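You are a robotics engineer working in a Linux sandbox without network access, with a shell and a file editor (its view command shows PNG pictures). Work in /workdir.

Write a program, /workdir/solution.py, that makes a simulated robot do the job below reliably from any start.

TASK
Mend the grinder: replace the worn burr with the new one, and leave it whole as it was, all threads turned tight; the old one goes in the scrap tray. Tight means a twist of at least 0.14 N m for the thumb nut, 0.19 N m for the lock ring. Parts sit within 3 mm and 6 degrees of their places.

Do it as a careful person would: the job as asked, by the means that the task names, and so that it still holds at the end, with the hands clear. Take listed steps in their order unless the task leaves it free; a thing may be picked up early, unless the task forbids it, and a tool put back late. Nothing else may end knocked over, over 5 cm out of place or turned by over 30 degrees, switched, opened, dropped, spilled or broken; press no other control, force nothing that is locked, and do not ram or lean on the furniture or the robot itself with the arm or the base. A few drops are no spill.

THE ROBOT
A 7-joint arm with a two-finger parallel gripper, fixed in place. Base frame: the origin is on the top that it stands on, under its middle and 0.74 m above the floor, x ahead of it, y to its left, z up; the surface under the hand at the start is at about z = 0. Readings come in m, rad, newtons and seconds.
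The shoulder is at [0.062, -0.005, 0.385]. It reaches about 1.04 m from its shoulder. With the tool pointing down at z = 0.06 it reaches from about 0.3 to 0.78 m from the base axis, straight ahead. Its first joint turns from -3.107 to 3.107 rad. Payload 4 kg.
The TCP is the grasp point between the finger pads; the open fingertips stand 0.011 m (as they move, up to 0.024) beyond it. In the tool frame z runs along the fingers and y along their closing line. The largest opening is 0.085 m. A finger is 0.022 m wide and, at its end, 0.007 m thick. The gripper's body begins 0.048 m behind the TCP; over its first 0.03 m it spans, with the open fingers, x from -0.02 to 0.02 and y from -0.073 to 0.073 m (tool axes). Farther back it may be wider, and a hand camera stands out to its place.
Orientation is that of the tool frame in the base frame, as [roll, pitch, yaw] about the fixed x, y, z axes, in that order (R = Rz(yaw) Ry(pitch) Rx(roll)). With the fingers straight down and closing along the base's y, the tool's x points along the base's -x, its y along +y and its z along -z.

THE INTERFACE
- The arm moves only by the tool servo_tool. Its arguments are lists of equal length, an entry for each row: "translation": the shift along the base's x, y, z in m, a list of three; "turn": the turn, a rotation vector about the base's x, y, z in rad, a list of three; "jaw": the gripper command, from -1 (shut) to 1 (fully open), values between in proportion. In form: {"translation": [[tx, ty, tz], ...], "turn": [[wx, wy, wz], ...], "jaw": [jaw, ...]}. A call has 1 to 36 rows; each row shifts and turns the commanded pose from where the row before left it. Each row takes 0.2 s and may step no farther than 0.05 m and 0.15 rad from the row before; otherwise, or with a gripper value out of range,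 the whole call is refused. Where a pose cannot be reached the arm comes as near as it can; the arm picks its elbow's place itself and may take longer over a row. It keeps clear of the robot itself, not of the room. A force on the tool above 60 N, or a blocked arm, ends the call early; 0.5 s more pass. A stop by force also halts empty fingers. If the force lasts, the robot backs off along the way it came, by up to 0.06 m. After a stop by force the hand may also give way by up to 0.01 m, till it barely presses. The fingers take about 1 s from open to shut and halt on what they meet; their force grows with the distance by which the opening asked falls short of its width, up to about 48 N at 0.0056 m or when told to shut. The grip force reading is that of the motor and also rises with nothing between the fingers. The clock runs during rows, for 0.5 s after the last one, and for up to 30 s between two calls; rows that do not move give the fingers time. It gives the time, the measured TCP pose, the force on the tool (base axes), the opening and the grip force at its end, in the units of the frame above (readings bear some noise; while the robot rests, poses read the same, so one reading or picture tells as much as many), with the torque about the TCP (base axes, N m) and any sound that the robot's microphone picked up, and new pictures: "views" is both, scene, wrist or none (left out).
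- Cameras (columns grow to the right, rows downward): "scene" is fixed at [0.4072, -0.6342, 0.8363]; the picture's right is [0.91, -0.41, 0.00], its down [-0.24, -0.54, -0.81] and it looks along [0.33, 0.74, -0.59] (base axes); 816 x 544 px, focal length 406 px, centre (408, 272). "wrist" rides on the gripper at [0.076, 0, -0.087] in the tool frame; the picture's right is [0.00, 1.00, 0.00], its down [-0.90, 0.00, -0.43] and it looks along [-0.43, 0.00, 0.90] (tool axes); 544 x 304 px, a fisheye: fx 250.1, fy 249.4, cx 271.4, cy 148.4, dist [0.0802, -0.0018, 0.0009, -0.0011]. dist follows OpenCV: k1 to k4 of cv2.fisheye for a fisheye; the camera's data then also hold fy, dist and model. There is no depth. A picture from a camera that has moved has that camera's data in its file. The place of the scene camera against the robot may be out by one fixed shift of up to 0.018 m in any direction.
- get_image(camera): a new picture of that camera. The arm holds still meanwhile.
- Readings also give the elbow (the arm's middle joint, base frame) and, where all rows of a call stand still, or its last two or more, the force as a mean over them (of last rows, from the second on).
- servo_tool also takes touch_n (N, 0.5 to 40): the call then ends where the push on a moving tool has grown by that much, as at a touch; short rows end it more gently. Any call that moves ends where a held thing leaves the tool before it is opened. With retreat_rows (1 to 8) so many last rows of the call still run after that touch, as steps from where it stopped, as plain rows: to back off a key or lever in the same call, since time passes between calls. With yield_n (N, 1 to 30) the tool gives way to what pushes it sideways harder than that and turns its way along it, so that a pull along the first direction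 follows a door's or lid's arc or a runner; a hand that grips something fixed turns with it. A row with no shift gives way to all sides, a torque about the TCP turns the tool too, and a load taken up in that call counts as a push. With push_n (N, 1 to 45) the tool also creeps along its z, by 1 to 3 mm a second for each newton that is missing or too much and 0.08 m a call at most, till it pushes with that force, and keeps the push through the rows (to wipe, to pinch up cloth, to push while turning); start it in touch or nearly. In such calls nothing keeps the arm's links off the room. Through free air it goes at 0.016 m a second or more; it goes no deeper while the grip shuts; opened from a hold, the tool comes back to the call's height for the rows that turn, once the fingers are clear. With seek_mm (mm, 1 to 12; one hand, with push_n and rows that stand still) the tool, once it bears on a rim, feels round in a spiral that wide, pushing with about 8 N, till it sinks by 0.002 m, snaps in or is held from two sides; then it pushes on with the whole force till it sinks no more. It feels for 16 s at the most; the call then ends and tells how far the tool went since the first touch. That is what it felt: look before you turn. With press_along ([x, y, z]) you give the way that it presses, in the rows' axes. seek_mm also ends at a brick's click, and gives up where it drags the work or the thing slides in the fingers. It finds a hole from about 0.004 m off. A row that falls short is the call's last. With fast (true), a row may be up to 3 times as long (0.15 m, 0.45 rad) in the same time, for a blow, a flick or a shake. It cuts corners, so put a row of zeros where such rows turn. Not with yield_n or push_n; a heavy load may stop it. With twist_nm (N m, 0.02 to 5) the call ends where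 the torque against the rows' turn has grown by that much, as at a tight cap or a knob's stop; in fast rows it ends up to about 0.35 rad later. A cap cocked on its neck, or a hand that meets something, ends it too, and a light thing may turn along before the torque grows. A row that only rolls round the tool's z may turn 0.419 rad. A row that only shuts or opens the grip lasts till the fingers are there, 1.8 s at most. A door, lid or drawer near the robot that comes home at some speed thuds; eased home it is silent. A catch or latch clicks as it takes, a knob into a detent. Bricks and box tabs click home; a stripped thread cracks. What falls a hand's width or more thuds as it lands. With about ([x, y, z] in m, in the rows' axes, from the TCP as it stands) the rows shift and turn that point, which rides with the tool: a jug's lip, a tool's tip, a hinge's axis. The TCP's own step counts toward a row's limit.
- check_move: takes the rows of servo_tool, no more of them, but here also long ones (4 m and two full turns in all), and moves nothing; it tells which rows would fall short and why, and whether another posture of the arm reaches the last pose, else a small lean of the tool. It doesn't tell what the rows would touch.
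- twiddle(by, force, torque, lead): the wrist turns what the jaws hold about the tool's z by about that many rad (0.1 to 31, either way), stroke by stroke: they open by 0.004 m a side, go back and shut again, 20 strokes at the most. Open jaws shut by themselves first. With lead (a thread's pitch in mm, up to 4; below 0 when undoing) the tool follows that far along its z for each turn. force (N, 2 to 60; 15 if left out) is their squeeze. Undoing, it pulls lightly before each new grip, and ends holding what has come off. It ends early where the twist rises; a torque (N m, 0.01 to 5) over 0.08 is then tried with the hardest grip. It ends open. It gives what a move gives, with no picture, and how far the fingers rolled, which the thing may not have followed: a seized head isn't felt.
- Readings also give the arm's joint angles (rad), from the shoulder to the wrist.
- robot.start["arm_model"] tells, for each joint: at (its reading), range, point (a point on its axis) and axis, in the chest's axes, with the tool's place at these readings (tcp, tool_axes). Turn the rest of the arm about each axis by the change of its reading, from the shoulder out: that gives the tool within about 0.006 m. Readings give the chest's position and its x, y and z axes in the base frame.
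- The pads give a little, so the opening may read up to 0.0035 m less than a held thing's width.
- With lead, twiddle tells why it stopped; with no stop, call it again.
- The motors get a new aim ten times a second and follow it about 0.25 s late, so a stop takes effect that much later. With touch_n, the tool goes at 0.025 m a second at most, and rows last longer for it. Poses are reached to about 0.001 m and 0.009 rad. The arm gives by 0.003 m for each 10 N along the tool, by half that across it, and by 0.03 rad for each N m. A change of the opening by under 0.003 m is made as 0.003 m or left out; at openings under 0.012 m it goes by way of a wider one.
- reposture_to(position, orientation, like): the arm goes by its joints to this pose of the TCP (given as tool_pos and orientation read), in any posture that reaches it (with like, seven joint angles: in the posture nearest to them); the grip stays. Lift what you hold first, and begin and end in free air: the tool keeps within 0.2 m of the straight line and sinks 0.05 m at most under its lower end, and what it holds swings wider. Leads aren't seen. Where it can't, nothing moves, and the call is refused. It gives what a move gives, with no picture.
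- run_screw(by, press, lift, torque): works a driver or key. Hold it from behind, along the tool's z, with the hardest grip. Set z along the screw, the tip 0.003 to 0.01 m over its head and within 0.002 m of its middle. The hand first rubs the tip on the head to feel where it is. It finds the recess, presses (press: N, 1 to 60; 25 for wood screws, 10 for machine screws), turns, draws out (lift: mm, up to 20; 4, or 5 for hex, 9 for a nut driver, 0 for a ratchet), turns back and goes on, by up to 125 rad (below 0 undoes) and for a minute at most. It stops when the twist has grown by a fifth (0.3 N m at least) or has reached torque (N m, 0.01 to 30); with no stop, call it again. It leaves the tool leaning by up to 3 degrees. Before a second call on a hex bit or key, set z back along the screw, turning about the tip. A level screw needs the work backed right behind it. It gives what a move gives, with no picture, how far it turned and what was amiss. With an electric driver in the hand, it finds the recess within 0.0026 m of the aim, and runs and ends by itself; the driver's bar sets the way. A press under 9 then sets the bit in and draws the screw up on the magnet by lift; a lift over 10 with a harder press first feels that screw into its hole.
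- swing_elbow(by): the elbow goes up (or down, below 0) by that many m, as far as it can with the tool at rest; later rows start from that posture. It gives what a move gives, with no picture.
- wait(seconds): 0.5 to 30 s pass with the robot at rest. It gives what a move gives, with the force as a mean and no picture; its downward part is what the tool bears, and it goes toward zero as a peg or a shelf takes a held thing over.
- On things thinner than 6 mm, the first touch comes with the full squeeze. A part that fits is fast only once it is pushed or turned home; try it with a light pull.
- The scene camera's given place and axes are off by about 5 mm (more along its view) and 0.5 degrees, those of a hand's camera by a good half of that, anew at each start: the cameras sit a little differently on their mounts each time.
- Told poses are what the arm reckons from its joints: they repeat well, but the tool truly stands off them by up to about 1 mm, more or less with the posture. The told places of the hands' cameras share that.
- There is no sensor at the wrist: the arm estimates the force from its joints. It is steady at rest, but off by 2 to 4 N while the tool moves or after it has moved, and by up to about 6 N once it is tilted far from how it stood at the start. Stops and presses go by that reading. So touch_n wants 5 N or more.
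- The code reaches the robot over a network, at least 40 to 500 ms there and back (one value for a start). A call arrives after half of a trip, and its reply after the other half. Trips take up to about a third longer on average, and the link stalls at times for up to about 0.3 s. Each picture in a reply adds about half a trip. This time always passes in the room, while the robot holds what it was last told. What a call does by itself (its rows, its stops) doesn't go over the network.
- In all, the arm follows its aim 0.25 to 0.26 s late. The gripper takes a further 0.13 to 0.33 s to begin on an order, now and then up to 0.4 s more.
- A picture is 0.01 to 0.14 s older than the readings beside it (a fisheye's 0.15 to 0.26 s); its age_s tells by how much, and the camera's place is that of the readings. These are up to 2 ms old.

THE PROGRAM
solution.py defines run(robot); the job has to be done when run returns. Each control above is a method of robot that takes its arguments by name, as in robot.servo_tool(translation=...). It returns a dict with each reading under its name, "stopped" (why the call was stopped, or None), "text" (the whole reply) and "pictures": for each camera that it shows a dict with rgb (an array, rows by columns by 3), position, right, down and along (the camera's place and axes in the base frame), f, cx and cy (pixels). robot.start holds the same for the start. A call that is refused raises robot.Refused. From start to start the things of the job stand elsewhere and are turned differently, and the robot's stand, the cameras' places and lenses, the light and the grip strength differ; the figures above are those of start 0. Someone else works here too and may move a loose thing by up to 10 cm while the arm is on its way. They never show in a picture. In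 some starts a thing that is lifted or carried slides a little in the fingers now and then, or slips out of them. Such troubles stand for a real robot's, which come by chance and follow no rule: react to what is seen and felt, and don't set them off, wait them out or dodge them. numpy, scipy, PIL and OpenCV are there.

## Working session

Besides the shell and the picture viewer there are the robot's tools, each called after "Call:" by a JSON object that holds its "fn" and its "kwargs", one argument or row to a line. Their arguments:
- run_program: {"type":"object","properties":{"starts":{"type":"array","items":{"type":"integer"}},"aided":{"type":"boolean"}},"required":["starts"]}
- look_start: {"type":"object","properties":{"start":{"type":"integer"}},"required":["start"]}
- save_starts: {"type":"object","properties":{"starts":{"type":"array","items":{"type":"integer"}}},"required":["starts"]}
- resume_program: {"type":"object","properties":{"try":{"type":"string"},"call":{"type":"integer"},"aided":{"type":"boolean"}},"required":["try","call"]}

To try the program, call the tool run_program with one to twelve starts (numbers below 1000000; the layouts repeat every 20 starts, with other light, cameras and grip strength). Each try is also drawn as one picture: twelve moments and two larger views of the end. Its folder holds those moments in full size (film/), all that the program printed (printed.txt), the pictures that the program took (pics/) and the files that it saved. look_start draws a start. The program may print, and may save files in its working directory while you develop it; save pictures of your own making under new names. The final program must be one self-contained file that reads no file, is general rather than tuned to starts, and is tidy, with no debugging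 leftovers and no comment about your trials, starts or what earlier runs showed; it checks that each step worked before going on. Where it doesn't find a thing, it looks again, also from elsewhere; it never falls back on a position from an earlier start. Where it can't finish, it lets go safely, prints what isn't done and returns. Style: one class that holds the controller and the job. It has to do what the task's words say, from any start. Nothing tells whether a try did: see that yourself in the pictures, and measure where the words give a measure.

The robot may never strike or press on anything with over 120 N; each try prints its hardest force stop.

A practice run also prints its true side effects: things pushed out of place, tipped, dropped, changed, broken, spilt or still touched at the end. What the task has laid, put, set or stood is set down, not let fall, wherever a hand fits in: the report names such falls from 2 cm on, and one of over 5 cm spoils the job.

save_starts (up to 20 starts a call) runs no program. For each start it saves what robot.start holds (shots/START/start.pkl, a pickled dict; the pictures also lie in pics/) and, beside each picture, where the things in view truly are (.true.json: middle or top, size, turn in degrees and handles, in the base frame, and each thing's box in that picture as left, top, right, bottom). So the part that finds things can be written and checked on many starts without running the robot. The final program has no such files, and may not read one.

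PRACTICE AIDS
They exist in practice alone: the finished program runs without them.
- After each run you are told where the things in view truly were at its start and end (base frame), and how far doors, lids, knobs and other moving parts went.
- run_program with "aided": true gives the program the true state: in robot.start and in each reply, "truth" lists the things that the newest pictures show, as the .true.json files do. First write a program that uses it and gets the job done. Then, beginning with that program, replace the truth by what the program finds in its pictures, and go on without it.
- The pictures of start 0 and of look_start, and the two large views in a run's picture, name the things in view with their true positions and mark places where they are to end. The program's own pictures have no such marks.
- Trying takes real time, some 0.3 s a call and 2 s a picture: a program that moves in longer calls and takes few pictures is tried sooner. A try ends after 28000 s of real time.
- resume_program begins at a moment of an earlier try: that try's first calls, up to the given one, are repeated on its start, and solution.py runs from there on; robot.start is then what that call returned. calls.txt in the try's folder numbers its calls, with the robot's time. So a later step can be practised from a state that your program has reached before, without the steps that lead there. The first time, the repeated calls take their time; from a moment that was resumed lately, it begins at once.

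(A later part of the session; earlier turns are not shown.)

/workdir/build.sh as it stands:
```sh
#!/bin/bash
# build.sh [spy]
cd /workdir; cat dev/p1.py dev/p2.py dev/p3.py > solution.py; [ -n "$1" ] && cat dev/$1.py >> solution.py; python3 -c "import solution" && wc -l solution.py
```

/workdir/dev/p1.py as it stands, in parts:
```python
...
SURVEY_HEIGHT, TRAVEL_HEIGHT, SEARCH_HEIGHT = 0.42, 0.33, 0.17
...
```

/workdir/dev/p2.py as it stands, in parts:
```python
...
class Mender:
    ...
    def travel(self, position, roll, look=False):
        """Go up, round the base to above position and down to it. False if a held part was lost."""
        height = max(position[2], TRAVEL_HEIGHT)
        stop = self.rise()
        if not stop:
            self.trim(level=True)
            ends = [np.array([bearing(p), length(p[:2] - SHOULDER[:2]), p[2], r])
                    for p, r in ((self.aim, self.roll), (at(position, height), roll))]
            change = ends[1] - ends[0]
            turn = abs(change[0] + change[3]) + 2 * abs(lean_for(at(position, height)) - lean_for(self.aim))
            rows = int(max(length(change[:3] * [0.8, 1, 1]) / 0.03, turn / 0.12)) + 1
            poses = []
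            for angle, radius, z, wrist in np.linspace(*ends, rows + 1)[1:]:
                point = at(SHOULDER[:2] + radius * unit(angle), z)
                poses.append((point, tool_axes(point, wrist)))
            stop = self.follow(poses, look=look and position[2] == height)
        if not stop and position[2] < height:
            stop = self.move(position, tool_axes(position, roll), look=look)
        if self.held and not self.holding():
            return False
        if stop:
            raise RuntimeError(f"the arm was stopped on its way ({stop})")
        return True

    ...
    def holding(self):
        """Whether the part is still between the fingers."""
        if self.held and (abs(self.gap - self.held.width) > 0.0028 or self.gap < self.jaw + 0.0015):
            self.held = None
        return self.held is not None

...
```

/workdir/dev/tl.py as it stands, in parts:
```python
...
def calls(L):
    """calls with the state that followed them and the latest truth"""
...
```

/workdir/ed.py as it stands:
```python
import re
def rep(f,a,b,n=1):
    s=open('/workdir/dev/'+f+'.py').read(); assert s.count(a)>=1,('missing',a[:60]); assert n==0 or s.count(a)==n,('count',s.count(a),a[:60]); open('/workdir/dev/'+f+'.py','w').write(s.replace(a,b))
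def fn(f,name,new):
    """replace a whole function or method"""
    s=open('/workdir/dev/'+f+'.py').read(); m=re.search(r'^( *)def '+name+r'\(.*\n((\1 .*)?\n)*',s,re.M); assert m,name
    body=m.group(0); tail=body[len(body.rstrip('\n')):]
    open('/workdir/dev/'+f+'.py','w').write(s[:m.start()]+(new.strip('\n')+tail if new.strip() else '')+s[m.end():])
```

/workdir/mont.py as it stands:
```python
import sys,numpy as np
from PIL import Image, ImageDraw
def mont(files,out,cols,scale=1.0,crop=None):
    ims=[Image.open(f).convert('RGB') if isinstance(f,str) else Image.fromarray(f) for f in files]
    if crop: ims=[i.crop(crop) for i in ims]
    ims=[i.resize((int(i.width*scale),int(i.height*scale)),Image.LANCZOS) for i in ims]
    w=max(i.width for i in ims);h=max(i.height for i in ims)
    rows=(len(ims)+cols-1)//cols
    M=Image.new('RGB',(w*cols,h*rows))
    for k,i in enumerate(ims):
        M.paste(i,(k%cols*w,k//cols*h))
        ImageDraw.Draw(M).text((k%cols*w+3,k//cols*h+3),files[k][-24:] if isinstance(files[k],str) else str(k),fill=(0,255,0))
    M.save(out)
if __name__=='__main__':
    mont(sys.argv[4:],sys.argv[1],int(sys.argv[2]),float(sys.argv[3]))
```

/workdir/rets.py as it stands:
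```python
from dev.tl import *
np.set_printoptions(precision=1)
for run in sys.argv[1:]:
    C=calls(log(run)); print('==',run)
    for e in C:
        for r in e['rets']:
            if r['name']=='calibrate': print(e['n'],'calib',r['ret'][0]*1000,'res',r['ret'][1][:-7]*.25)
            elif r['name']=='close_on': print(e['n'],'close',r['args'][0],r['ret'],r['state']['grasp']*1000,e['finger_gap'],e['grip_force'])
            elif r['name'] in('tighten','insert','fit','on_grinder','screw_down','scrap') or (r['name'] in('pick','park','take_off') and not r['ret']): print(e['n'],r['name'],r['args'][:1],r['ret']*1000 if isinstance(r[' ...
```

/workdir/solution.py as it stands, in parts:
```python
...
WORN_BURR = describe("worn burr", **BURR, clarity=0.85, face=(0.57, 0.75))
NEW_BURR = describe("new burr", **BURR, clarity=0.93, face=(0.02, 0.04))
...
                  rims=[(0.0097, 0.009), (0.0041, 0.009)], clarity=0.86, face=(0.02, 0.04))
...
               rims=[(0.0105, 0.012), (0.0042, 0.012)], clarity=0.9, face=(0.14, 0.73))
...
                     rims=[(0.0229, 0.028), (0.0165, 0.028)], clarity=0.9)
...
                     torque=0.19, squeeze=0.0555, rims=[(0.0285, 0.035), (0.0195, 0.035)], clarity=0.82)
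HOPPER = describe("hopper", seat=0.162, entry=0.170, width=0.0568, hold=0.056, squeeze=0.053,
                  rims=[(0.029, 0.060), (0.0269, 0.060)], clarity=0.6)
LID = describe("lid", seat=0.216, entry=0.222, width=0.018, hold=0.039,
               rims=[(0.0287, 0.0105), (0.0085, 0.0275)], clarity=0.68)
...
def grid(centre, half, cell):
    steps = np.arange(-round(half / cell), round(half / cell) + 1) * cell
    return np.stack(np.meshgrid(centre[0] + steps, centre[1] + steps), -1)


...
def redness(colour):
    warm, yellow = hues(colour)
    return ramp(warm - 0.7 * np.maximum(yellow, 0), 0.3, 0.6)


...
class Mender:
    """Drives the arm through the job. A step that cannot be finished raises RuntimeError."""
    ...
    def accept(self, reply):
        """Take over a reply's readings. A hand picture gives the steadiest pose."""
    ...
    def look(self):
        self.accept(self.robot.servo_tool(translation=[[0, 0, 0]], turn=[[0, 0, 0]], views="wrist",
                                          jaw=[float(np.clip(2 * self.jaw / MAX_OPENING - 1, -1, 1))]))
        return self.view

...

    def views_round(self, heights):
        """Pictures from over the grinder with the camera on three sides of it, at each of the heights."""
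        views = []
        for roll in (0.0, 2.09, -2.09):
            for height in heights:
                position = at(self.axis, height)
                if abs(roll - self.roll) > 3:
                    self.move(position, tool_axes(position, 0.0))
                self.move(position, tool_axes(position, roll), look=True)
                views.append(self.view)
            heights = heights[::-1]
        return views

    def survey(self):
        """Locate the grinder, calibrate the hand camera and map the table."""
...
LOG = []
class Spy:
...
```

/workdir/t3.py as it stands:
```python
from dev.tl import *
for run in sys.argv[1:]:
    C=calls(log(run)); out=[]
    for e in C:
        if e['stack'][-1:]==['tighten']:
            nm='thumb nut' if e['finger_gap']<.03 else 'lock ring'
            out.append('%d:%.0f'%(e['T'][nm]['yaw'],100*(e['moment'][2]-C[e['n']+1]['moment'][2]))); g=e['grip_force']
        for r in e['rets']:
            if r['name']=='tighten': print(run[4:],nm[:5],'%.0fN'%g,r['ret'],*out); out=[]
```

```bash
cd /workdir; python - <<'E'
from ed import *
rep('p2','''        height = max(position[2], TRAVEL_HEIGHT)
''','''        height, laden = max(position[2], TRAVEL_HEIGHT), self.holding()
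''')
rep('p2','''        if self.held and not self.holding():
            return False
        if stop:''','''        if laden and not self.holding():
            return False
        if stop:''')
E
R=$(ls runs | grep ^020); python troubles.py $R | cut -c1-150; python rets.py $R | grep -e == -e False -e on_grinder | grep -v tighten | cut -c1-100 | tr '\n' ';' | sed 's/;==/\n/g'; echo; python rets.py 020_start59 | tail -32 | cut -c1-100;  python t3.py 020_start59
```

```text
== 020_start23 548 1033
393 SLIP ring burr deliver>retrieve>pick>shift [485. 424.  69.] -> (array([485., 424.,  14.]), 0)
424 SLIDE lock ring fit>over_grinder>travel>rise [0. 0. 5.] tilt 0 0 0.0589
== 020_start34 523 1087
409 SLIDE ring burr deliver>fit>insert [-0.  0.  5.] tilt 0 0 0.046
== 020_start36 397 872
82 SLIDE lock ring _run_code>remove>deliver>park [-0.  0.  3.] tilt 0 0 0.0592
95 SLIDE ring burr remove>deliver>park>travel [-1. -0.  5.] tilt 0 1 0.046
396 SLIP ring burr fit>over_grinder>travel>rise [393.  45. 330.] -> None
== 020_start37 536 1189
80 SLIDE lock ring deliver>park>travel>rise [-0. -1.  5.] tilt 0 0 0.0597
286 SLIP thumb nut deliver>retrieve>pick>shift [ 364. -416.   56.] -> (array([ 366., -416.,    6.]), 0)
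== 020_start38 540 1199
== 020_start40 523 1020
== 020_start42 250 538
81 SLIDE lock ring _run_code>remove>deliver>park [0. 0. 4.] tilt 0 0 0.0588
228 SLIDE worn burr deliver>scrap>find_tray>travel [0. 0. 3.] tilt 0 7 0.0204
248 SLIP new burr fit>over_grinder>travel>rise [460. 164. 320.] -> None
== 020_start47 23 55
21 SLIP lid remove>deliver>park>travel [564.   6. 330.] -> None
== 020_start48 548 1193
== 020_start50 576 1125
== 020_start53 602 1234
94 SLIDE ring burr deliver>park>travel>rise [0. 0. 4.] tilt 0 0 0.0459
244 SLIDE new burr _run_code>deliver>park>travel [-2. -1.  0.] tilt 4 4 0.0207
576 MOVED hopper lid deliver>retrieve>pick [-40. -42.] to [349. -39.] tilt 0
== 020_start59 1044 1664
202 SLIP thumb nut _run_code>remove>deliver>park [ 320. -360.  120.] -> (array([ 340., -395.,    6.]), 180)
== 020_start23;393 pick ['ring burr'] False
 020_start34;269 on_grinder ['new burr'] [445.3 135.2 134. ]
 020_start36
 020_start37;286 pick ['thumb nut'] False
 020_start38
 020_start40
 020_start42;240 pick ['new burr'] False
 020_start47
 020_start48
 020_start50
 020_start53;242 fit ['new burr'] False;576 pick ['lid'] False
 020_start59;203 park ['thumb nut'] False;253 pick ['new burr'] False;257 pick ['new burr'] False;264 fit ['new burr'] False;855 screw_down ['thumb nut'] False;857 fit ['thumb nut'] False;861 on_grinder ['thumb nut'] [ 205.5 -588.   169. ];
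250 scrap ['worn burr'] True
253 pick ['new burr'] False
257 pick ['new burr'] False
263 close new burr True [-6.9  0.  44.2] 0.0208 42.3
264 fit ['new burr'] False
277 close new burr True [ 0.2 -0.  42.1] 0.0208 43.2
291 insert ['new burr'] True
293 fit ['new burr'] True
299 close feeder True [ 0.1  0.  26. ] 0.0204 42.2
313 insert ['feeder'] True
315 fit ['feeder'] True
321 close thumb nut True [ 0.3  0.  25.7] 0.0216 43.3
334 insert ['thumb nut'] True
375 tighten ['thumb nut'] False
410 tighten ['thumb nut'] False
440 tighten ['thumb nut'] False
470 tighten ['thumb nut'] False
500 tighten ['thumb nut'] False
530 tighten ['thumb nut'] False
560 tighten ['thumb nut'] False
595 tighten ['thumb nut'] False
625 tighten ['thumb nut'] False
660 tighten ['thumb nut'] False
695 tighten ['thumb nut'] False
725 tighten ['thumb nut'] False
755 tighten ['thumb nut'] False
785 tighten ['thumb nut'] False
815 tighten ['thumb nut'] False
850 tighten ['thumb nut'] False
855 screw_down ['thumb nut'] False
857 fit ['thumb nut'] False
861 on_grinder ['thumb nut'] [ 205.5 -588.   169. ]
start59 thumb 43N False -117:0 -119:-1 -123:1 -126:0 -129:0 -132:-1 -134:1 -138:-1
start59 thumb 42N False -58:-1 -61:1 -64:1 -66:0 -69:-4 -72:0 -75:0 -78:1
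start59 thumb 43N False 142:-1 140:0 136:-3 133:-1 132:-1 130:4 130:-2 127:1
start59 thumb 43N False -13:-1 -16:0 -18:1 -21:-6 -24:2 -27:-2 -30:1 -33:3
start59 thumb 43N False -174:11 -177:-15 179:0 173:-2 170:0 167:0 165:-4 162:-1
start59 thumb 42N False 22:0 19:0 17:-2 14:-1 11:0 8:-1 5:-1 3:4
start59 thumb 43N False -136:2 -139:0 -142:-2 -145:-1 -148:-1 -151:4 -154:1 -157:1
start59 thumb 42N False -75:1 -78:2 -72:-1 -71:0 -74:-3 -77:1 -80:-7 -79:-1
start59 thumb 43N False 141:2 139:-10 135:-1 133:-1 130:0 127:0 124:-4 121:1
start59 thumb 42N False -55:-1 -58:2 -61:1 -64:-5 -67:-1 -69:-1 -72:1 -75:0
start59 thumb 43N False 7:1 4:2 -2:2 -5:-1 -8:0 -11:1 -13:1 -16:3
start59 thumb 43N False -156:0 -159:1 -162:1 -165:1 -167:-2 -170:1 -173:3 -164:10
start59 thumb 43N False 55:0 53:-1 50:-1 47:0 48:0 46:0 43:-2 40:1
start59 thumb 43N False 4:0 1:5 -2:0 -5:0 -8:4 -11:0 -13:-9 -16:-2
start59 thumb 43N False -156:0 -158:0 -160:-1 -162:0 -166:2 -168:1 -171:2 -174:1
start59 thumb 43N False -87:1 -91:-2 -93:-1 -96:3 -99:-1 -102:-7 -105:0 -108:0
```

```bash
cd /workdir
cat > mk.py <<'E'
"""mk.py RUN CALL test.py : build a solution.py that restores the Mender's state at that call and runs test(m)"""
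import subprocess,base64,zlib,importlib
from dev.tl import *
run,n,test=sys.argv[1],int(sys.argv[2]),sys.argv[3]
subprocess.run(['./build.sh','spy']); import solution as S
C=calls(log(run)); r=[r for e in C[:n+1] for r in e['rets']][-1]; st=dict(r['state'],lying=r['lying'])
sv=next((x for e in C for x in e['rets'] if x['name']=='survey'))
if 'room' not in sv:
    def reply(e): return dict(e,pictures={'wrist':dict(e['pic'],rgb=cv2.imdecode(np.frombuffer(e['pic']['rgb'],np.uint8),1))} if 'pic' in e else {})
    class R: start=reply(C[0])
    m=S.Mender(R); m.find_grinder=lambda: sv['state']['axis']
    def vr(h):
        out=[]
        for e in C[:14]:
            if 'views_round' in e['stack'] and 'pic' in e: m.accept(reply(e)); out.append(m.view)
        return out
    m.views_round=vr; m.survey(); sv['room']=m.room
for k in ('position','axes','aim'): st.pop(k)
st['room']=np.float16(sv['room']); st['centre']=sv['state']['axis']; st['heldname']=r['held']
blob=base64.b64encode(zlib.compress(pickle.dumps(st)))
open('solution.py','a').write(f'''
import base64, zlib
np.set_printoptions(precision=3, suppress=True, linewidth=200)
PARTS={{p.name:p for p in (LID,HOPPER,LOCK_RING,RING_BURR,NUT,FEEDER,WORN_BURR,NEW_BURR)}}
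def truth(m,part):
    nm={TN!r}.get(part.name,part.name)
    t=next((t for e in LOG[::-1] for t in e.get('truth') or [] if t['name']==nm),None)
    return t and (t['centre'],t['tilt'],t['yaw'])
{open(test).read()}
def run(robot):
    m=Mender(Spy(robot)); vars(m).update(pickle.loads(zlib.decompress(base64.b64decode({blob!r}))))
    m.room=m.room.astype(float); m.table=grid(m.centre,.52,.004); m.held=PARTS.get(m.heldname)
    if m.held: m.jaw=m.held.squeeze
    m.look(); m.aim,m.aim_axes=m.position,m.axes
    LOG.append(dict(LOG[-1],name='survey',room=m.room,state=dict(LOG[-1]['state'],axis=m.centre))); m.look()
    try: test(m)
    except Exception: print(traceback.format_exc()[-700:])
    pickle.dump(LOG, open('log.pkl', 'wb'))
    raise RuntimeError('test only')
''')
E
python - <<'E'
from ed import *
rep('spy',"        return r\n","        if name == 'survey': LOG[-1]['room'] = self.room\n        return r\n")
from dev.tl import *
C=calls(log('020_start40'))
for k,t in C[-1]['T'].items(): print(k,{a:b for a,b in t.items() if a not in('name','box')})
print([(e['n'],r['name']) for e in C for r in e['rets'] if r['name']=='scrap'])
E
python - <<'E'
import cv2,glob
from mont import mont
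f=sorted(glob.glob('runs/020_start36/film/*')); print(f[-4:])
E
```

```text
new burr {'centre': [0.39, 0.12, 0.147], 'size': [0.03, 0.03, 0.026], 'yaw': 22.0, 'tilt': 0, 'foot_top_z': [0.134, 0.16]}
lock ring {'centre': [0.39, 0.12, 0.153], 'size': [0.059, 0.059, 0.035], 'yaw': 105.0, 'tilt': 0, 'foot_top_z': [0.135, 0.17]}
bean hopper {'centre': [0.39, 0.12, 0.192], 'size': [0.057, 0.057, 0.06], 'yaw': -2.0, 'tilt': 0, 'foot_top_z': [0.162, 0.222]}
hopper lid {'centre': [0.391, 0.12, 0.23], 'size': [0.058, 0.058, 0.028], 'yaw': -3.0, 'tilt': 0, 'foot_top_z': [0.216, 0.244]}
scrap tray {'centre': [0.679, 0.204, 0.013], 'size': [0.13, 0.1, 0.025], 'yaw': -6.0, 'tilt': 0, 'foot_top_z': [0.0, 0.025]}
thumb nut {'centre': [0.39, 0.12, 0.175], 'size': [0.021, 0.021, 0.012], 'yaw': 50.0, 'tilt': 0, 'foot_top_z': [0.169, 0.181]}
bean feeder {'centre': [0.39, 0.12, 0.164], 'size': [0.02, 0.02, 0.009], 'yaw': -1.0, 'tilt': 0, 'foot_top_z': [0.16, 0.169]}
ring burr {'centre': [0.39, 0.12, 0.146], 'size': [0.052, 0.046, 0.028], 'yaw': 1.0, 'tilt': 0, 'foot_top_z': [0.132, 0.16]}
worn burr {'centre': [0.679, 0.204, 0.017], 'size': [0.03, 0.03, 0.026], 'yaw': 19.0, 'tilt': 0, 'foot_top_z': [0.004, 0.03]}
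purge grain carton {'centre': [0.79, 0.55, 0.06], 'size': [0.08, 0.06, 0.12], 'yaw': 3.0, 'tilt': 0, 'foot_top_z': [0.0, 0.12]}
leaflet {'centre': [0.014, 0.361, 0.133], 'size': [0.42, 0.193, 0.265], 'yaw': -9.0, 'tilt': 0, 'foot_top_z': [0.0, 0.265]}
[(235, 'scrap')]
['runs/020_start36/film/08_536s.png', 'runs/020_start36/film/09_661s.png', 'runs/020_start36/film/10_774s.png', 'runs/020_start36/film/11_872s.png']
```

View /workdir/runs/020_start36/film.png

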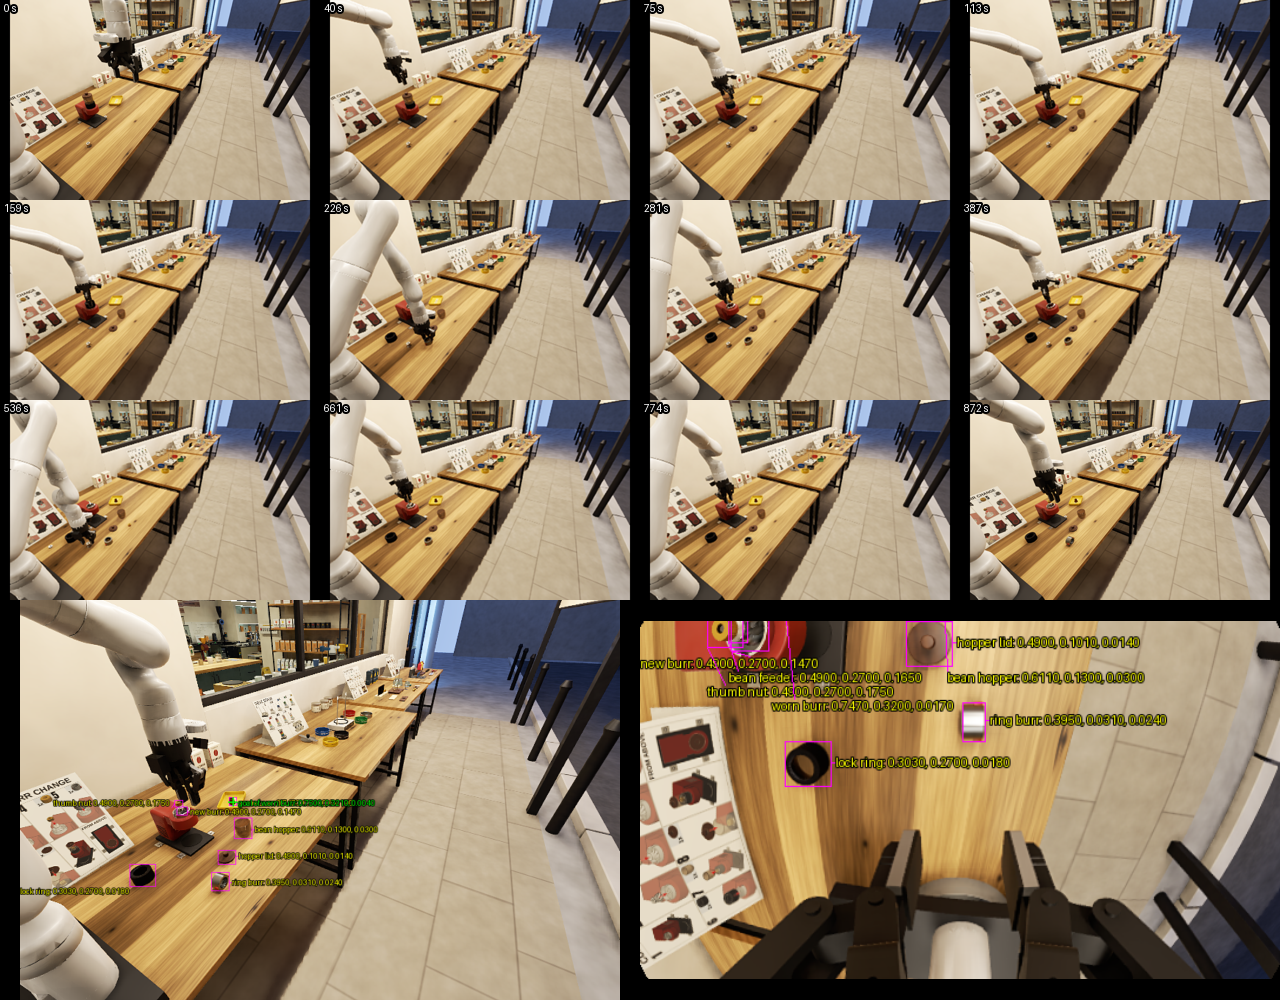

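```bash
cd /workdir && ls && cat build.sh && wc -l dev/p*.py
```

```text
build.sh
dev
e1.py
e2.py
ed.py
last.sh
mk.py
mont.py
pics
pics.py
rets.py
runs
shots
show.py
solution.py
start0
t0.py
t1.py
t2.py
t3.py
t4.py
t5.py
troubles.py
v
#!/bin/bash
# build.sh [spy]
cd /workdir; cat dev/p1.py dev/p2.py dev/p3.py > solution.py; [ -n "$1" ] && cat dev/$1.py >> solution.py; python3 -c "import solution" && wc -l solution.py
  342 dev/p1.py
  301 dev/p2.py
  379 dev/p3.py
 1022 total
```

```bash
cd /workdir && cat dev/p1.py
```

```text
"""Change the burr of a bench coffee grinder: strip it, scrap the worn burr, build it up again."""
from types import SimpleNamespace

import cv2
import numpy as np
from scipy import ndimage, optimize
from scipy.spatial.transform import Rotation


def describe(name, seat, entry, width, hold, rims, clarity, rest=None, pitch=0.0, torque=0.0, squeeze=0.0, face=None):
    """One part of the grinder; lengths are in m.

    seat, entry, rest: height of its foot when fitted, where it first meets its guide, and where it
    stops before it is screwed down. width, squeeze: the opening that holds it and the one asked.
    hold: height of the TCP over its foot in the grip. rims: its circular edges, (radius, height).
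    clarity: what they score in plain view. face: the hues of its top, where its rims do not tell
    it from another part. pitch and torque (N m) belong to its thread.
    """
    return SimpleNamespace(name=name, seat=seat, entry=entry, width=width, hold=hold, rims=rims, clarity=clarity,
                           rest=rest or seat, pitch=pitch, torque=torque, squeeze=squeeze, face=face,
                           top=rims[0][1], opening=min(width + 0.026, 0.085))


BODY_TOP, COLLAR_TOP, SHAFT_TOP = 0.130, 0.146, 0.178
BURR = dict(seat=0.134, entry=SHAFT_TOP, width=0.0204, hold=0.042, rims=[(0.0102, 0.026), (0.0041, 0.026)])
WORN_BURR = describe("worn burr", **BURR, clarity=0.85, face=(0.57, 0.75))
NEW_BURR = describe("new burr", **BURR, clarity=0.93, face=(0.02, 0.04))
FEEDER = describe("feeder", seat=0.160, entry=SHAFT_TOP, width=0.0204, hold=0.026,
                  rims=[(0.0097, 0.009), (0.0041, 0.009)], clarity=0.86, face=(0.02, 0.04))
NUT = describe("thumb nut", seat=0.169, entry=SHAFT_TOP, width=0.0215, hold=0.026, rest=0.176, pitch=0.00125, torque=0.14,
               rims=[(0.0105, 0.012), (0.0042, 0.012)], clarity=0.9, face=(0.14, 0.73))
RING_BURR = describe("ring burr", seat=0.132, entry=COLLAR_TOP, width=0.046, hold=0.039,
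                     rims=[(0.0229, 0.028), (0.0165, 0.028)], clarity=0.9)
LOCK_RING = describe("lock ring", seat=0.135, entry=COLLAR_TOP, width=0.0588, hold=0.037, rest=0.139, pitch=0.002,
                     torque=0.19, squeeze=0.0555, rims=[(0.0285, 0.035), (0.0195, 0.035)], clarity=0.82)
HOPPER = describe("hopper", seat=0.162, entry=0.170, width=0.0568, hold=0.056, squeeze=0.053,
                  rims=[(0.029, 0.060), (0.0269, 0.060)], clarity=0.6)
LID = describe("lid", seat=0.216, entry=0.222, width=0.018, hold=0.039,
               rims=[(0.0287, 0.0105), (0.0085, 0.0275)], clarity=0.68)

TAB_RADIUS, TAB_HEIGHT = 0.0248, 0.0135
TRAY_SIZE, TRAY_FLOOR, TRAY_RIM = np.array([0.13, 0.10]), 0.004, 0.025

SHOULDER = np.array([0.06, 0.0, 0.385])
WRIST_TO_TCP, WRIST_REACH = 0.31, (0.262, 0.705)
MAX_ROLL, STROKE, MAX_OPENING = 2.5, 2.4, 0.085
SURVEY_HEIGHT, TRAVEL_HEIGHT, SEARCH_HEIGHT = 0.42, 0.33, 0.17
UP = np.array([0.0, 0.0, 1.0])


# Geometry

def wrap(angle, period=2 * np.pi):
    return (angle + period / 2) % period - period / 2


def unit(angle):
    return np.stack([np.cos(angle), np.sin(angle)], -1)


def length(vectors):
    return np.linalg.norm(vectors, axis=-1)


def ramp(value, low, high):
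    return np.clip((value - low) / (high - low), 0.0, 1.0)


def at(places, height):
    """The same x and y at another height."""
    places = np.asarray(places, float)
    return np.concatenate([places[..., :2], np.full(places.shape[:-1] + (1,), height)], -1)


def grid(centre, half, cell):
    steps = np.arange(-round(half / cell), round(half / cell) + 1) * cell
    return np.stack(np.meshgrid(centre[0] + steps, centre[1] + steps), -1)


def box_distance(places, centre, yaw, size):
    """Distance from a turned rectangle, negative inside it."""
    beyond = np.abs((places - centre) @ np.c_[unit(yaw), unit(yaw + np.pi / 2)]) - np.asarray(size) / 2
    return length(np.maximum(beyond, 0)) + np.minimum(beyond.max(-1), 0)


def peaks(places, scores, floor, apart, count):
    """The best places that score over floor and lie apart, as (place, score)."""
    scores, found = np.array(scores, float), []
    while len(found) < count and scores.max() > floor:
        best = np.unravel_index(scores.argmax(), scores.shape)
        found.append((places[best], scores[best]))
        scores[length(places - places[best]) < apart] = -np.inf
    return found


def rolled(axes, angle):
    """Axes turned about the vertical."""
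    return Rotation.from_rotvec(UP * angle).as_matrix() @ axes


def bearing(place):
    return np.arctan2(place[1] - SHOULDER[1], place[0] - SHOULDER[0])


def lean_for(position):
    """The least outward lean of the fingers that keeps the wrist within the arm's reach."""
    leans = np.linspace(-0.9, 0.9, 181)
    span = np.hypot(length(position[:2] - SHOULDER[:2]) - WRIST_TO_TCP * np.sin(leans),
                    position[2] - SHOULDER[2] + WRIST_TO_TCP * np.cos(leans))
    return leans[np.argmin(np.abs(leans) + 1e3 * np.abs(span - np.clip(span, *WRIST_REACH)))]


def tool_axes(position, roll):
    """Fingers down, leaning if need be; at roll 0 the camera is on the side away from the base."""
    heading = bearing(position) + roll
    upright = np.c_[at(unit(heading), 0), at(unit(heading - np.pi / 2), 0), -UP]
    hinge = at(unit(bearing(position) - np.pi / 2), 0)
    return Rotation.from_rotvec(hinge * lean_for(position)).as_matrix() @ upright


# Pictures

def make_view(picture):
    view = {key: picture.get(key) for key in ("f", "cx", "cy", "dist", "model")}
    return dict(view, fy=picture.get("fy", picture["f"]), position=np.array(picture["position"], float),
                axes=np.c_[picture["right"], picture["down"], picture["along"]],
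                image=np.asarray(picture["rgb"], np.float32), clear=np.ones(picture["rgb"].shape[:2], np.uint8))


def remounted(view, error):
    """The view with its camera shifted and turned by error, given in the camera's axes."""
    return dict(view, position=view["position"] + view["axes"] @ error[:3],
                axes=view["axes"] @ Rotation.from_rotvec(error[3:]).as_matrix())


def project(view, points):
    local = (np.asarray(points, float) - view["position"]) @ view["axes"]
    side = length(local[..., :2]) + 1e-12
    angle = np.minimum(np.arctan2(side, local[..., 2]), 1.55)
    fisheye = view["model"] == "fisheye"
    spread = angle * np.polyval([*view["dist"][::-1], 1.0], angle ** 2) if fisheye else np.tan(angle)
    return local[..., :2] * (spread / side)[..., None] * [view["f"], view["fy"]] + [view["cx"], view["cy"]]


def sample(view, points):
    """The colours at a 2-D array of points, and which of them the camera can see."""
    pixels = project(view, points).astype(np.float32)
    colour = cv2.remap(view["image"], pixels, None, cv2.INTER_CUBIC, borderMode=cv2.BORDER_REPLICATE)
    return np.maximum(colour, 0), cv2.remap(view["clear"], pixels, None, cv2.INTER_NEAREST) > 0


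def masked(view, solids):
    """The view without the pixels that convex solids, given by their corners, cover."""
    clear = view["clear"].copy()
    for corners in solids:
        cv2.fillConvexPoly(clear, cv2.convexHull(project(view, corners).round().astype(np.int32)), 0)
    return dict(view, clear=clear)


def finger_solids(gap):
    """Corners of the fingers and their links in the tool frame."""
    tip, half = np.interp(gap, [0.03, 0.06, 0.085], [0.024, 0.02, 0.011]), gap / 2 - 0.0005
    finger = [(half, tip), (half + 0.011, tip), (half + 0.02, tip - 0.04), (half, tip - 0.07)]
    links = [(half + 0.002, tip - 0.044), (half + 0.03, tip - 0.044), (0.08, -0.05), (0.08, -0.08), (half, -0.08)]
    return [np.array([(x, side * y, z) for x in (-width, width) for y, z in profile])
            for side in (-1, 1) for profile, width in ((finger, 0.012), (links, 0.017))]


def pixel_size(view, point):
    return length(view["position"] - point) / view["f"]


def hues(colour):
    """Log ratios of red to green and of green to blue, which shade hardly changes."""
    shade = np.log(colour + 12.0)
    return shade[..., 0] - shade[..., 1], shade[..., 1] - shade[..., 2]


def redness(colour):
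    warm, yellow = hues(colour)
    return ramp(warm - 0.7 * np.maximum(yellow, 0), 0.3, 0.6)


def rim_scores(view, near, half, rims):
    """For the places of a grid round near, how well a part's rims would follow edges there (up to 1)."""
    cell = 0.8 * pixel_size(view, near + UP * rims[0][1])
    pad = int(max(radius for radius, _ in rims) / cell) + 4
    places = grid(near, (round(half / cell) + pad) * cell, cell)
    spokes = grid((0, 0), pad * cell, cell) @ [1, 1j]
    total = 0.0
    for radius, height in rims:
        colour, seen = sample(view, at(places, near[2] + height))
        shade = cv2.GaussianBlur(np.log(colour + 25.0), (0, 0), 0.7)
        slope = cv2.Sobel(shade, -1, 1, 0, scale=0.125) + 1j * cv2.Sobel(shade, -1, 0, 1, scale=0.125)
        edge = (slope ** 2).mean(2) / ((np.abs(slope) ** 2).mean(2) + 0.02 ** 2) * seen
        band = np.exp(-0.5 * ((np.abs(spokes) - radius) / (0.6 * cell)) ** 2)
        band /= band.sum()
        ring = band * np.exp(2j * np.angle(spokes))
        match = cv2.filter2D(edge.real, -1, ring.real) + cv2.filter2D(edge.imag, -1, ring.imag)
        total = total + match / np.maximum(cv2.filter2D(seen.astype(float), -1, band), 0.7)
    return places[pad:-pad, pad:-pad], total[pad:-pad, pad:-pad] / len(rims)


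def rim_edges(view, centre, radius, reach):
    """Along spokes of a circle: the spokes, how far outside it the nearest edge lies, and its weight."""
    spokes = unit(np.linspace(0, 2 * np.pi, int(np.clip(radius * 6000, 40, 120)), endpoint=False))
    offsets, step = np.linspace(-1.3 * reach, 1.3 * reach, 33, retstep=True)
    colour, seen = sample(view, centre + at(spokes[:, None] * (radius + offsets)[:, None], 0))
    pixel = pixel_size(view, centre) / step
    slope = length(ndimage.gaussian_filter1d(colour, 0.5 * pixel, 1, order=1, mode="nearest")) * pixel
    inner = slope[:, 1:-1]
    crests = inner * (inner >= slope[:, :-2]) * (inner > slope[:, 2:]) * np.exp(-(offsets[1:-1] / reach) ** 2)
    best = crests.argmax(1) + 1
    before, top, after = (slope[np.arange(len(spokes)), best + k] for k in (-1, 0, 1))
    between = np.clip(0.5 * (after - before) / np.maximum(2 * top - before - after, 1e-6), -1, 1)
    weight = top ** 2 / (top ** 2 + 12.0 ** 2) * seen.all(1) * (crests.max(1) > 0)
    return spokes, offsets[best] + step * between, weight


def fit_rims(view, foot, rims):
    """Refine a part's foot to a fraction of a pixel, allowing for rims that look a little larger or smaller."""
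    foot, growth = np.array(foot, float), np.zeros(len(rims))
    for reach in (0.002, 0.0012, 0.0012):
        edges = [rim_edges(view, foot + UP * height, radius + grown, reach)
                 for (radius, height), grown in zip(rims, growth)]
        spokes, misses, weights = (np.concatenate(column) for column in zip(*edges))
        rows = np.c_[spokes, np.repeat(np.eye(len(rims)), [len(edge[1]) for edge in edges], axis=0)]
        change = np.zeros(rows.shape[1])
        for scale in np.array([2.0, 1.0, 0.6, 0.4, 0.4]) * pixel_size(view, foot):
            trusted = rows.T * weights / (1 + ((misses - rows @ change) / scale) ** 2) ** 2
            change = np.linalg.solve(trusted @ rows + 0.2 * np.eye(len(change)), trusted @ misses)
        foot[:2] += change[:2]
        growth = np.clip(growth + change[2:], -0.0015, 0.0015)
    return foot


def locate(view, near, half, part):
    """The foot of the part that fits best within half of near, at near's height, and how clear it is (about 1)."""
    places, scores = rim_scores(view, near, half, part.rims)
    place, score = peaks(places, scores, -np.inf, half, 1)[0]
    return fit_rims(view, at(place, near[2]), part.rims), score / part.clarity


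def sighted_over(view, foot, part, place):
    """Move a located foot along the line of sight till it is nearest to the vertical through place."""
    sight = foot + UP * part.top - view["position"]
    return foot + sight * ((place[:2] - foot[:2]) @ sight[:2]) / (sight[:2] @ sight[:2])


def has_face(view, foot, part):
    """Whether the top of what stands at foot has the part's colour."""
    colour, _ = sample(view, foot + at(0.007 * unit(np.linspace(0, 2 * np.pi, 24))[None], part.top))
    return part.face is None or length(np.subtract(hues(np.median(colour[0], 0)), part.face)) < 0.35


def red_spots(view):
    """Places within reach where something as large and red as the grinder's body shows, best first."""
    places = grid(SHOULDER, 0.8, 0.005)
    colour, seen = sample(view, at(places, BODY_TOP - 0.02))
    in_reach = np.abs(length(places - SHOULDER[:2]) - 0.5) < 0.3
    amount = cv2.GaussianBlur(redness(colour) * seen * in_reach, (0, 0), 6)
    return [place for place, _ in peaks(places, amount, 0.2, 0.18, 3)]


def column_direction(views, axis):
    """The direction from the grinder's axis to its red column, and how surely that stands out (up to 1)."""
    angles = np.radians(np.arange(360))
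    points = at(axis[:2] + unit(angles)[:, None] * np.linspace(0.08, 0.115, 15)[:, None], BODY_TOP - 0.004)
    red = np.min([np.where(seen, redness(colour), 2) for colour, seen in (sample(v, points) for v in views)], 0)
    red = np.where(red > 1, 0, red).mean(1)
    contrast = 2 * ndimage.uniform_filter1d(red, 45, mode="wrap") - 2 * ndimage.uniform_filter1d(red, 91, mode="wrap")
    rough = angles[contrast.argmax()]
    aside = wrap(angles - rough)
    return rough + np.average(aside, weights=red * (np.abs(aside) < 0.62) + 1e-9), contrast.max()


def tab_direction(view, near):
    """The direction of the red tab that the ring burr turns toward the camera."""
    foot, _ = locate(view, near, 0.002, RING_BURR)
    angles = np.radians(np.arange(0, 360, 0.5))
    radii = TAB_RADIUS + np.linspace(-0.0008, 0.0008, 5)
    colour, seen = sample(view, foot + at(unit(angles)[:, None] * radii[:, None], TAB_HEIGHT))
    near_side = unit(angles) @ (view["position"] - foot)[:2] > -0.015
    red = (redness(colour) * seen).mean(1) * near_side
    rough = angles[ndimage.gaussian_filter1d(red, 12, mode="wrap").argmax()]
    aside = wrap(angles - rough)
    return rough + np.average(aside, weights=red * (np.abs(aside) < 0.25) + 1e-9)


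def wood_tone(views, centre):
    """The table's colour as this camera sees it."""
    points = at(grid(centre, 0.25, 0.005), 0)
    return np.median(np.vstack([colour[seen] for colour, seen in (sample(v, points) for v in views)]), 0)


def tints(colour, wood):
    """How much redder and how much yellower than the table a colour is."""
    return [hue - plain for hue, plain in zip(hues(colour), hues(wood))]


def paleness(colour, wood):
    """About 0 for a colour as rich as the table's, about 1 for white, grey and steel."""
    return -sum(tints(colour, wood)) / sum(hues(wood))


def yellowness(colour, wood):
    warm, yellow = tints(colour, wood)
    return ramp(yellow - 2.0 * warm, 0.3, 0.5)


def is_wood(colour, wood):
    return ((paleness(colour, wood) < 0.45) & (tints(colour, wood)[0] < 0.25) & (yellowness(colour, wood) < 0.3)
            & (colour[..., 0] > 0.3 * wood[0]))


def locate_tray(views, near, half, wood):
    """The middle of the yellow tray within half of near, its yaw, and its score (up to 1)."""
    cell = 0.004
    places = grid(near, half + 0.09, cell)
    samples = [sample(view, at(places, TRAY_RIM - 0.005)) for view in views]
    votes = sum((2 * yellowness(colour, wood) - 1) * seen for colour, seen in samples)
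    votes = (votes / np.maximum(sum(seen for _, seen in samples), 1)).astype(np.float32)
    fits = []
    for yaw in np.radians(np.arange(0, 180, 6)):
        outside = box_distance(grid((0, 0), 0.1, cell), 0, yaw, TRAY_SIZE)
        wall, around = (outside < 0) & (outside > -0.012), (outside > 0) & (outside < 0.014)
        scores = cv2.filter2D(votes, -1, wall / wall.sum() - around / around.sum(), borderType=cv2.BORDER_CONSTANT)
        place, score = peaks(places, scores / 2, -np.inf, cell, 1)[0]
        fits.append((place, yaw, score))
    return max(fits, key=lambda fit: fit[2])


def pale_spots(views, places, height, wood):
    """For the places of a 4 mm grid, how much a small pale face at that height stands out in the views."""
    total, count = 0.0, 0.0
    for colour, seen in (sample(view, at(places, height)) for view in views):
        pale = cv2.GaussianBlur(paleness(colour, wood), (0, 0), 1.0)
        apart = length(grid((0, 0), 7, 1))
        around = cv2.dilate(pale, ((apart > 5.5) & (apart < 7.5)).astype(np.uint8))
        seen = ndimage.binary_erosion(seen, iterations=3)
        total, count = total + np.clip(pale - around, 0, 0.3) * seen, count + seen
    return total / np.maximum(count, 1.5)
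```

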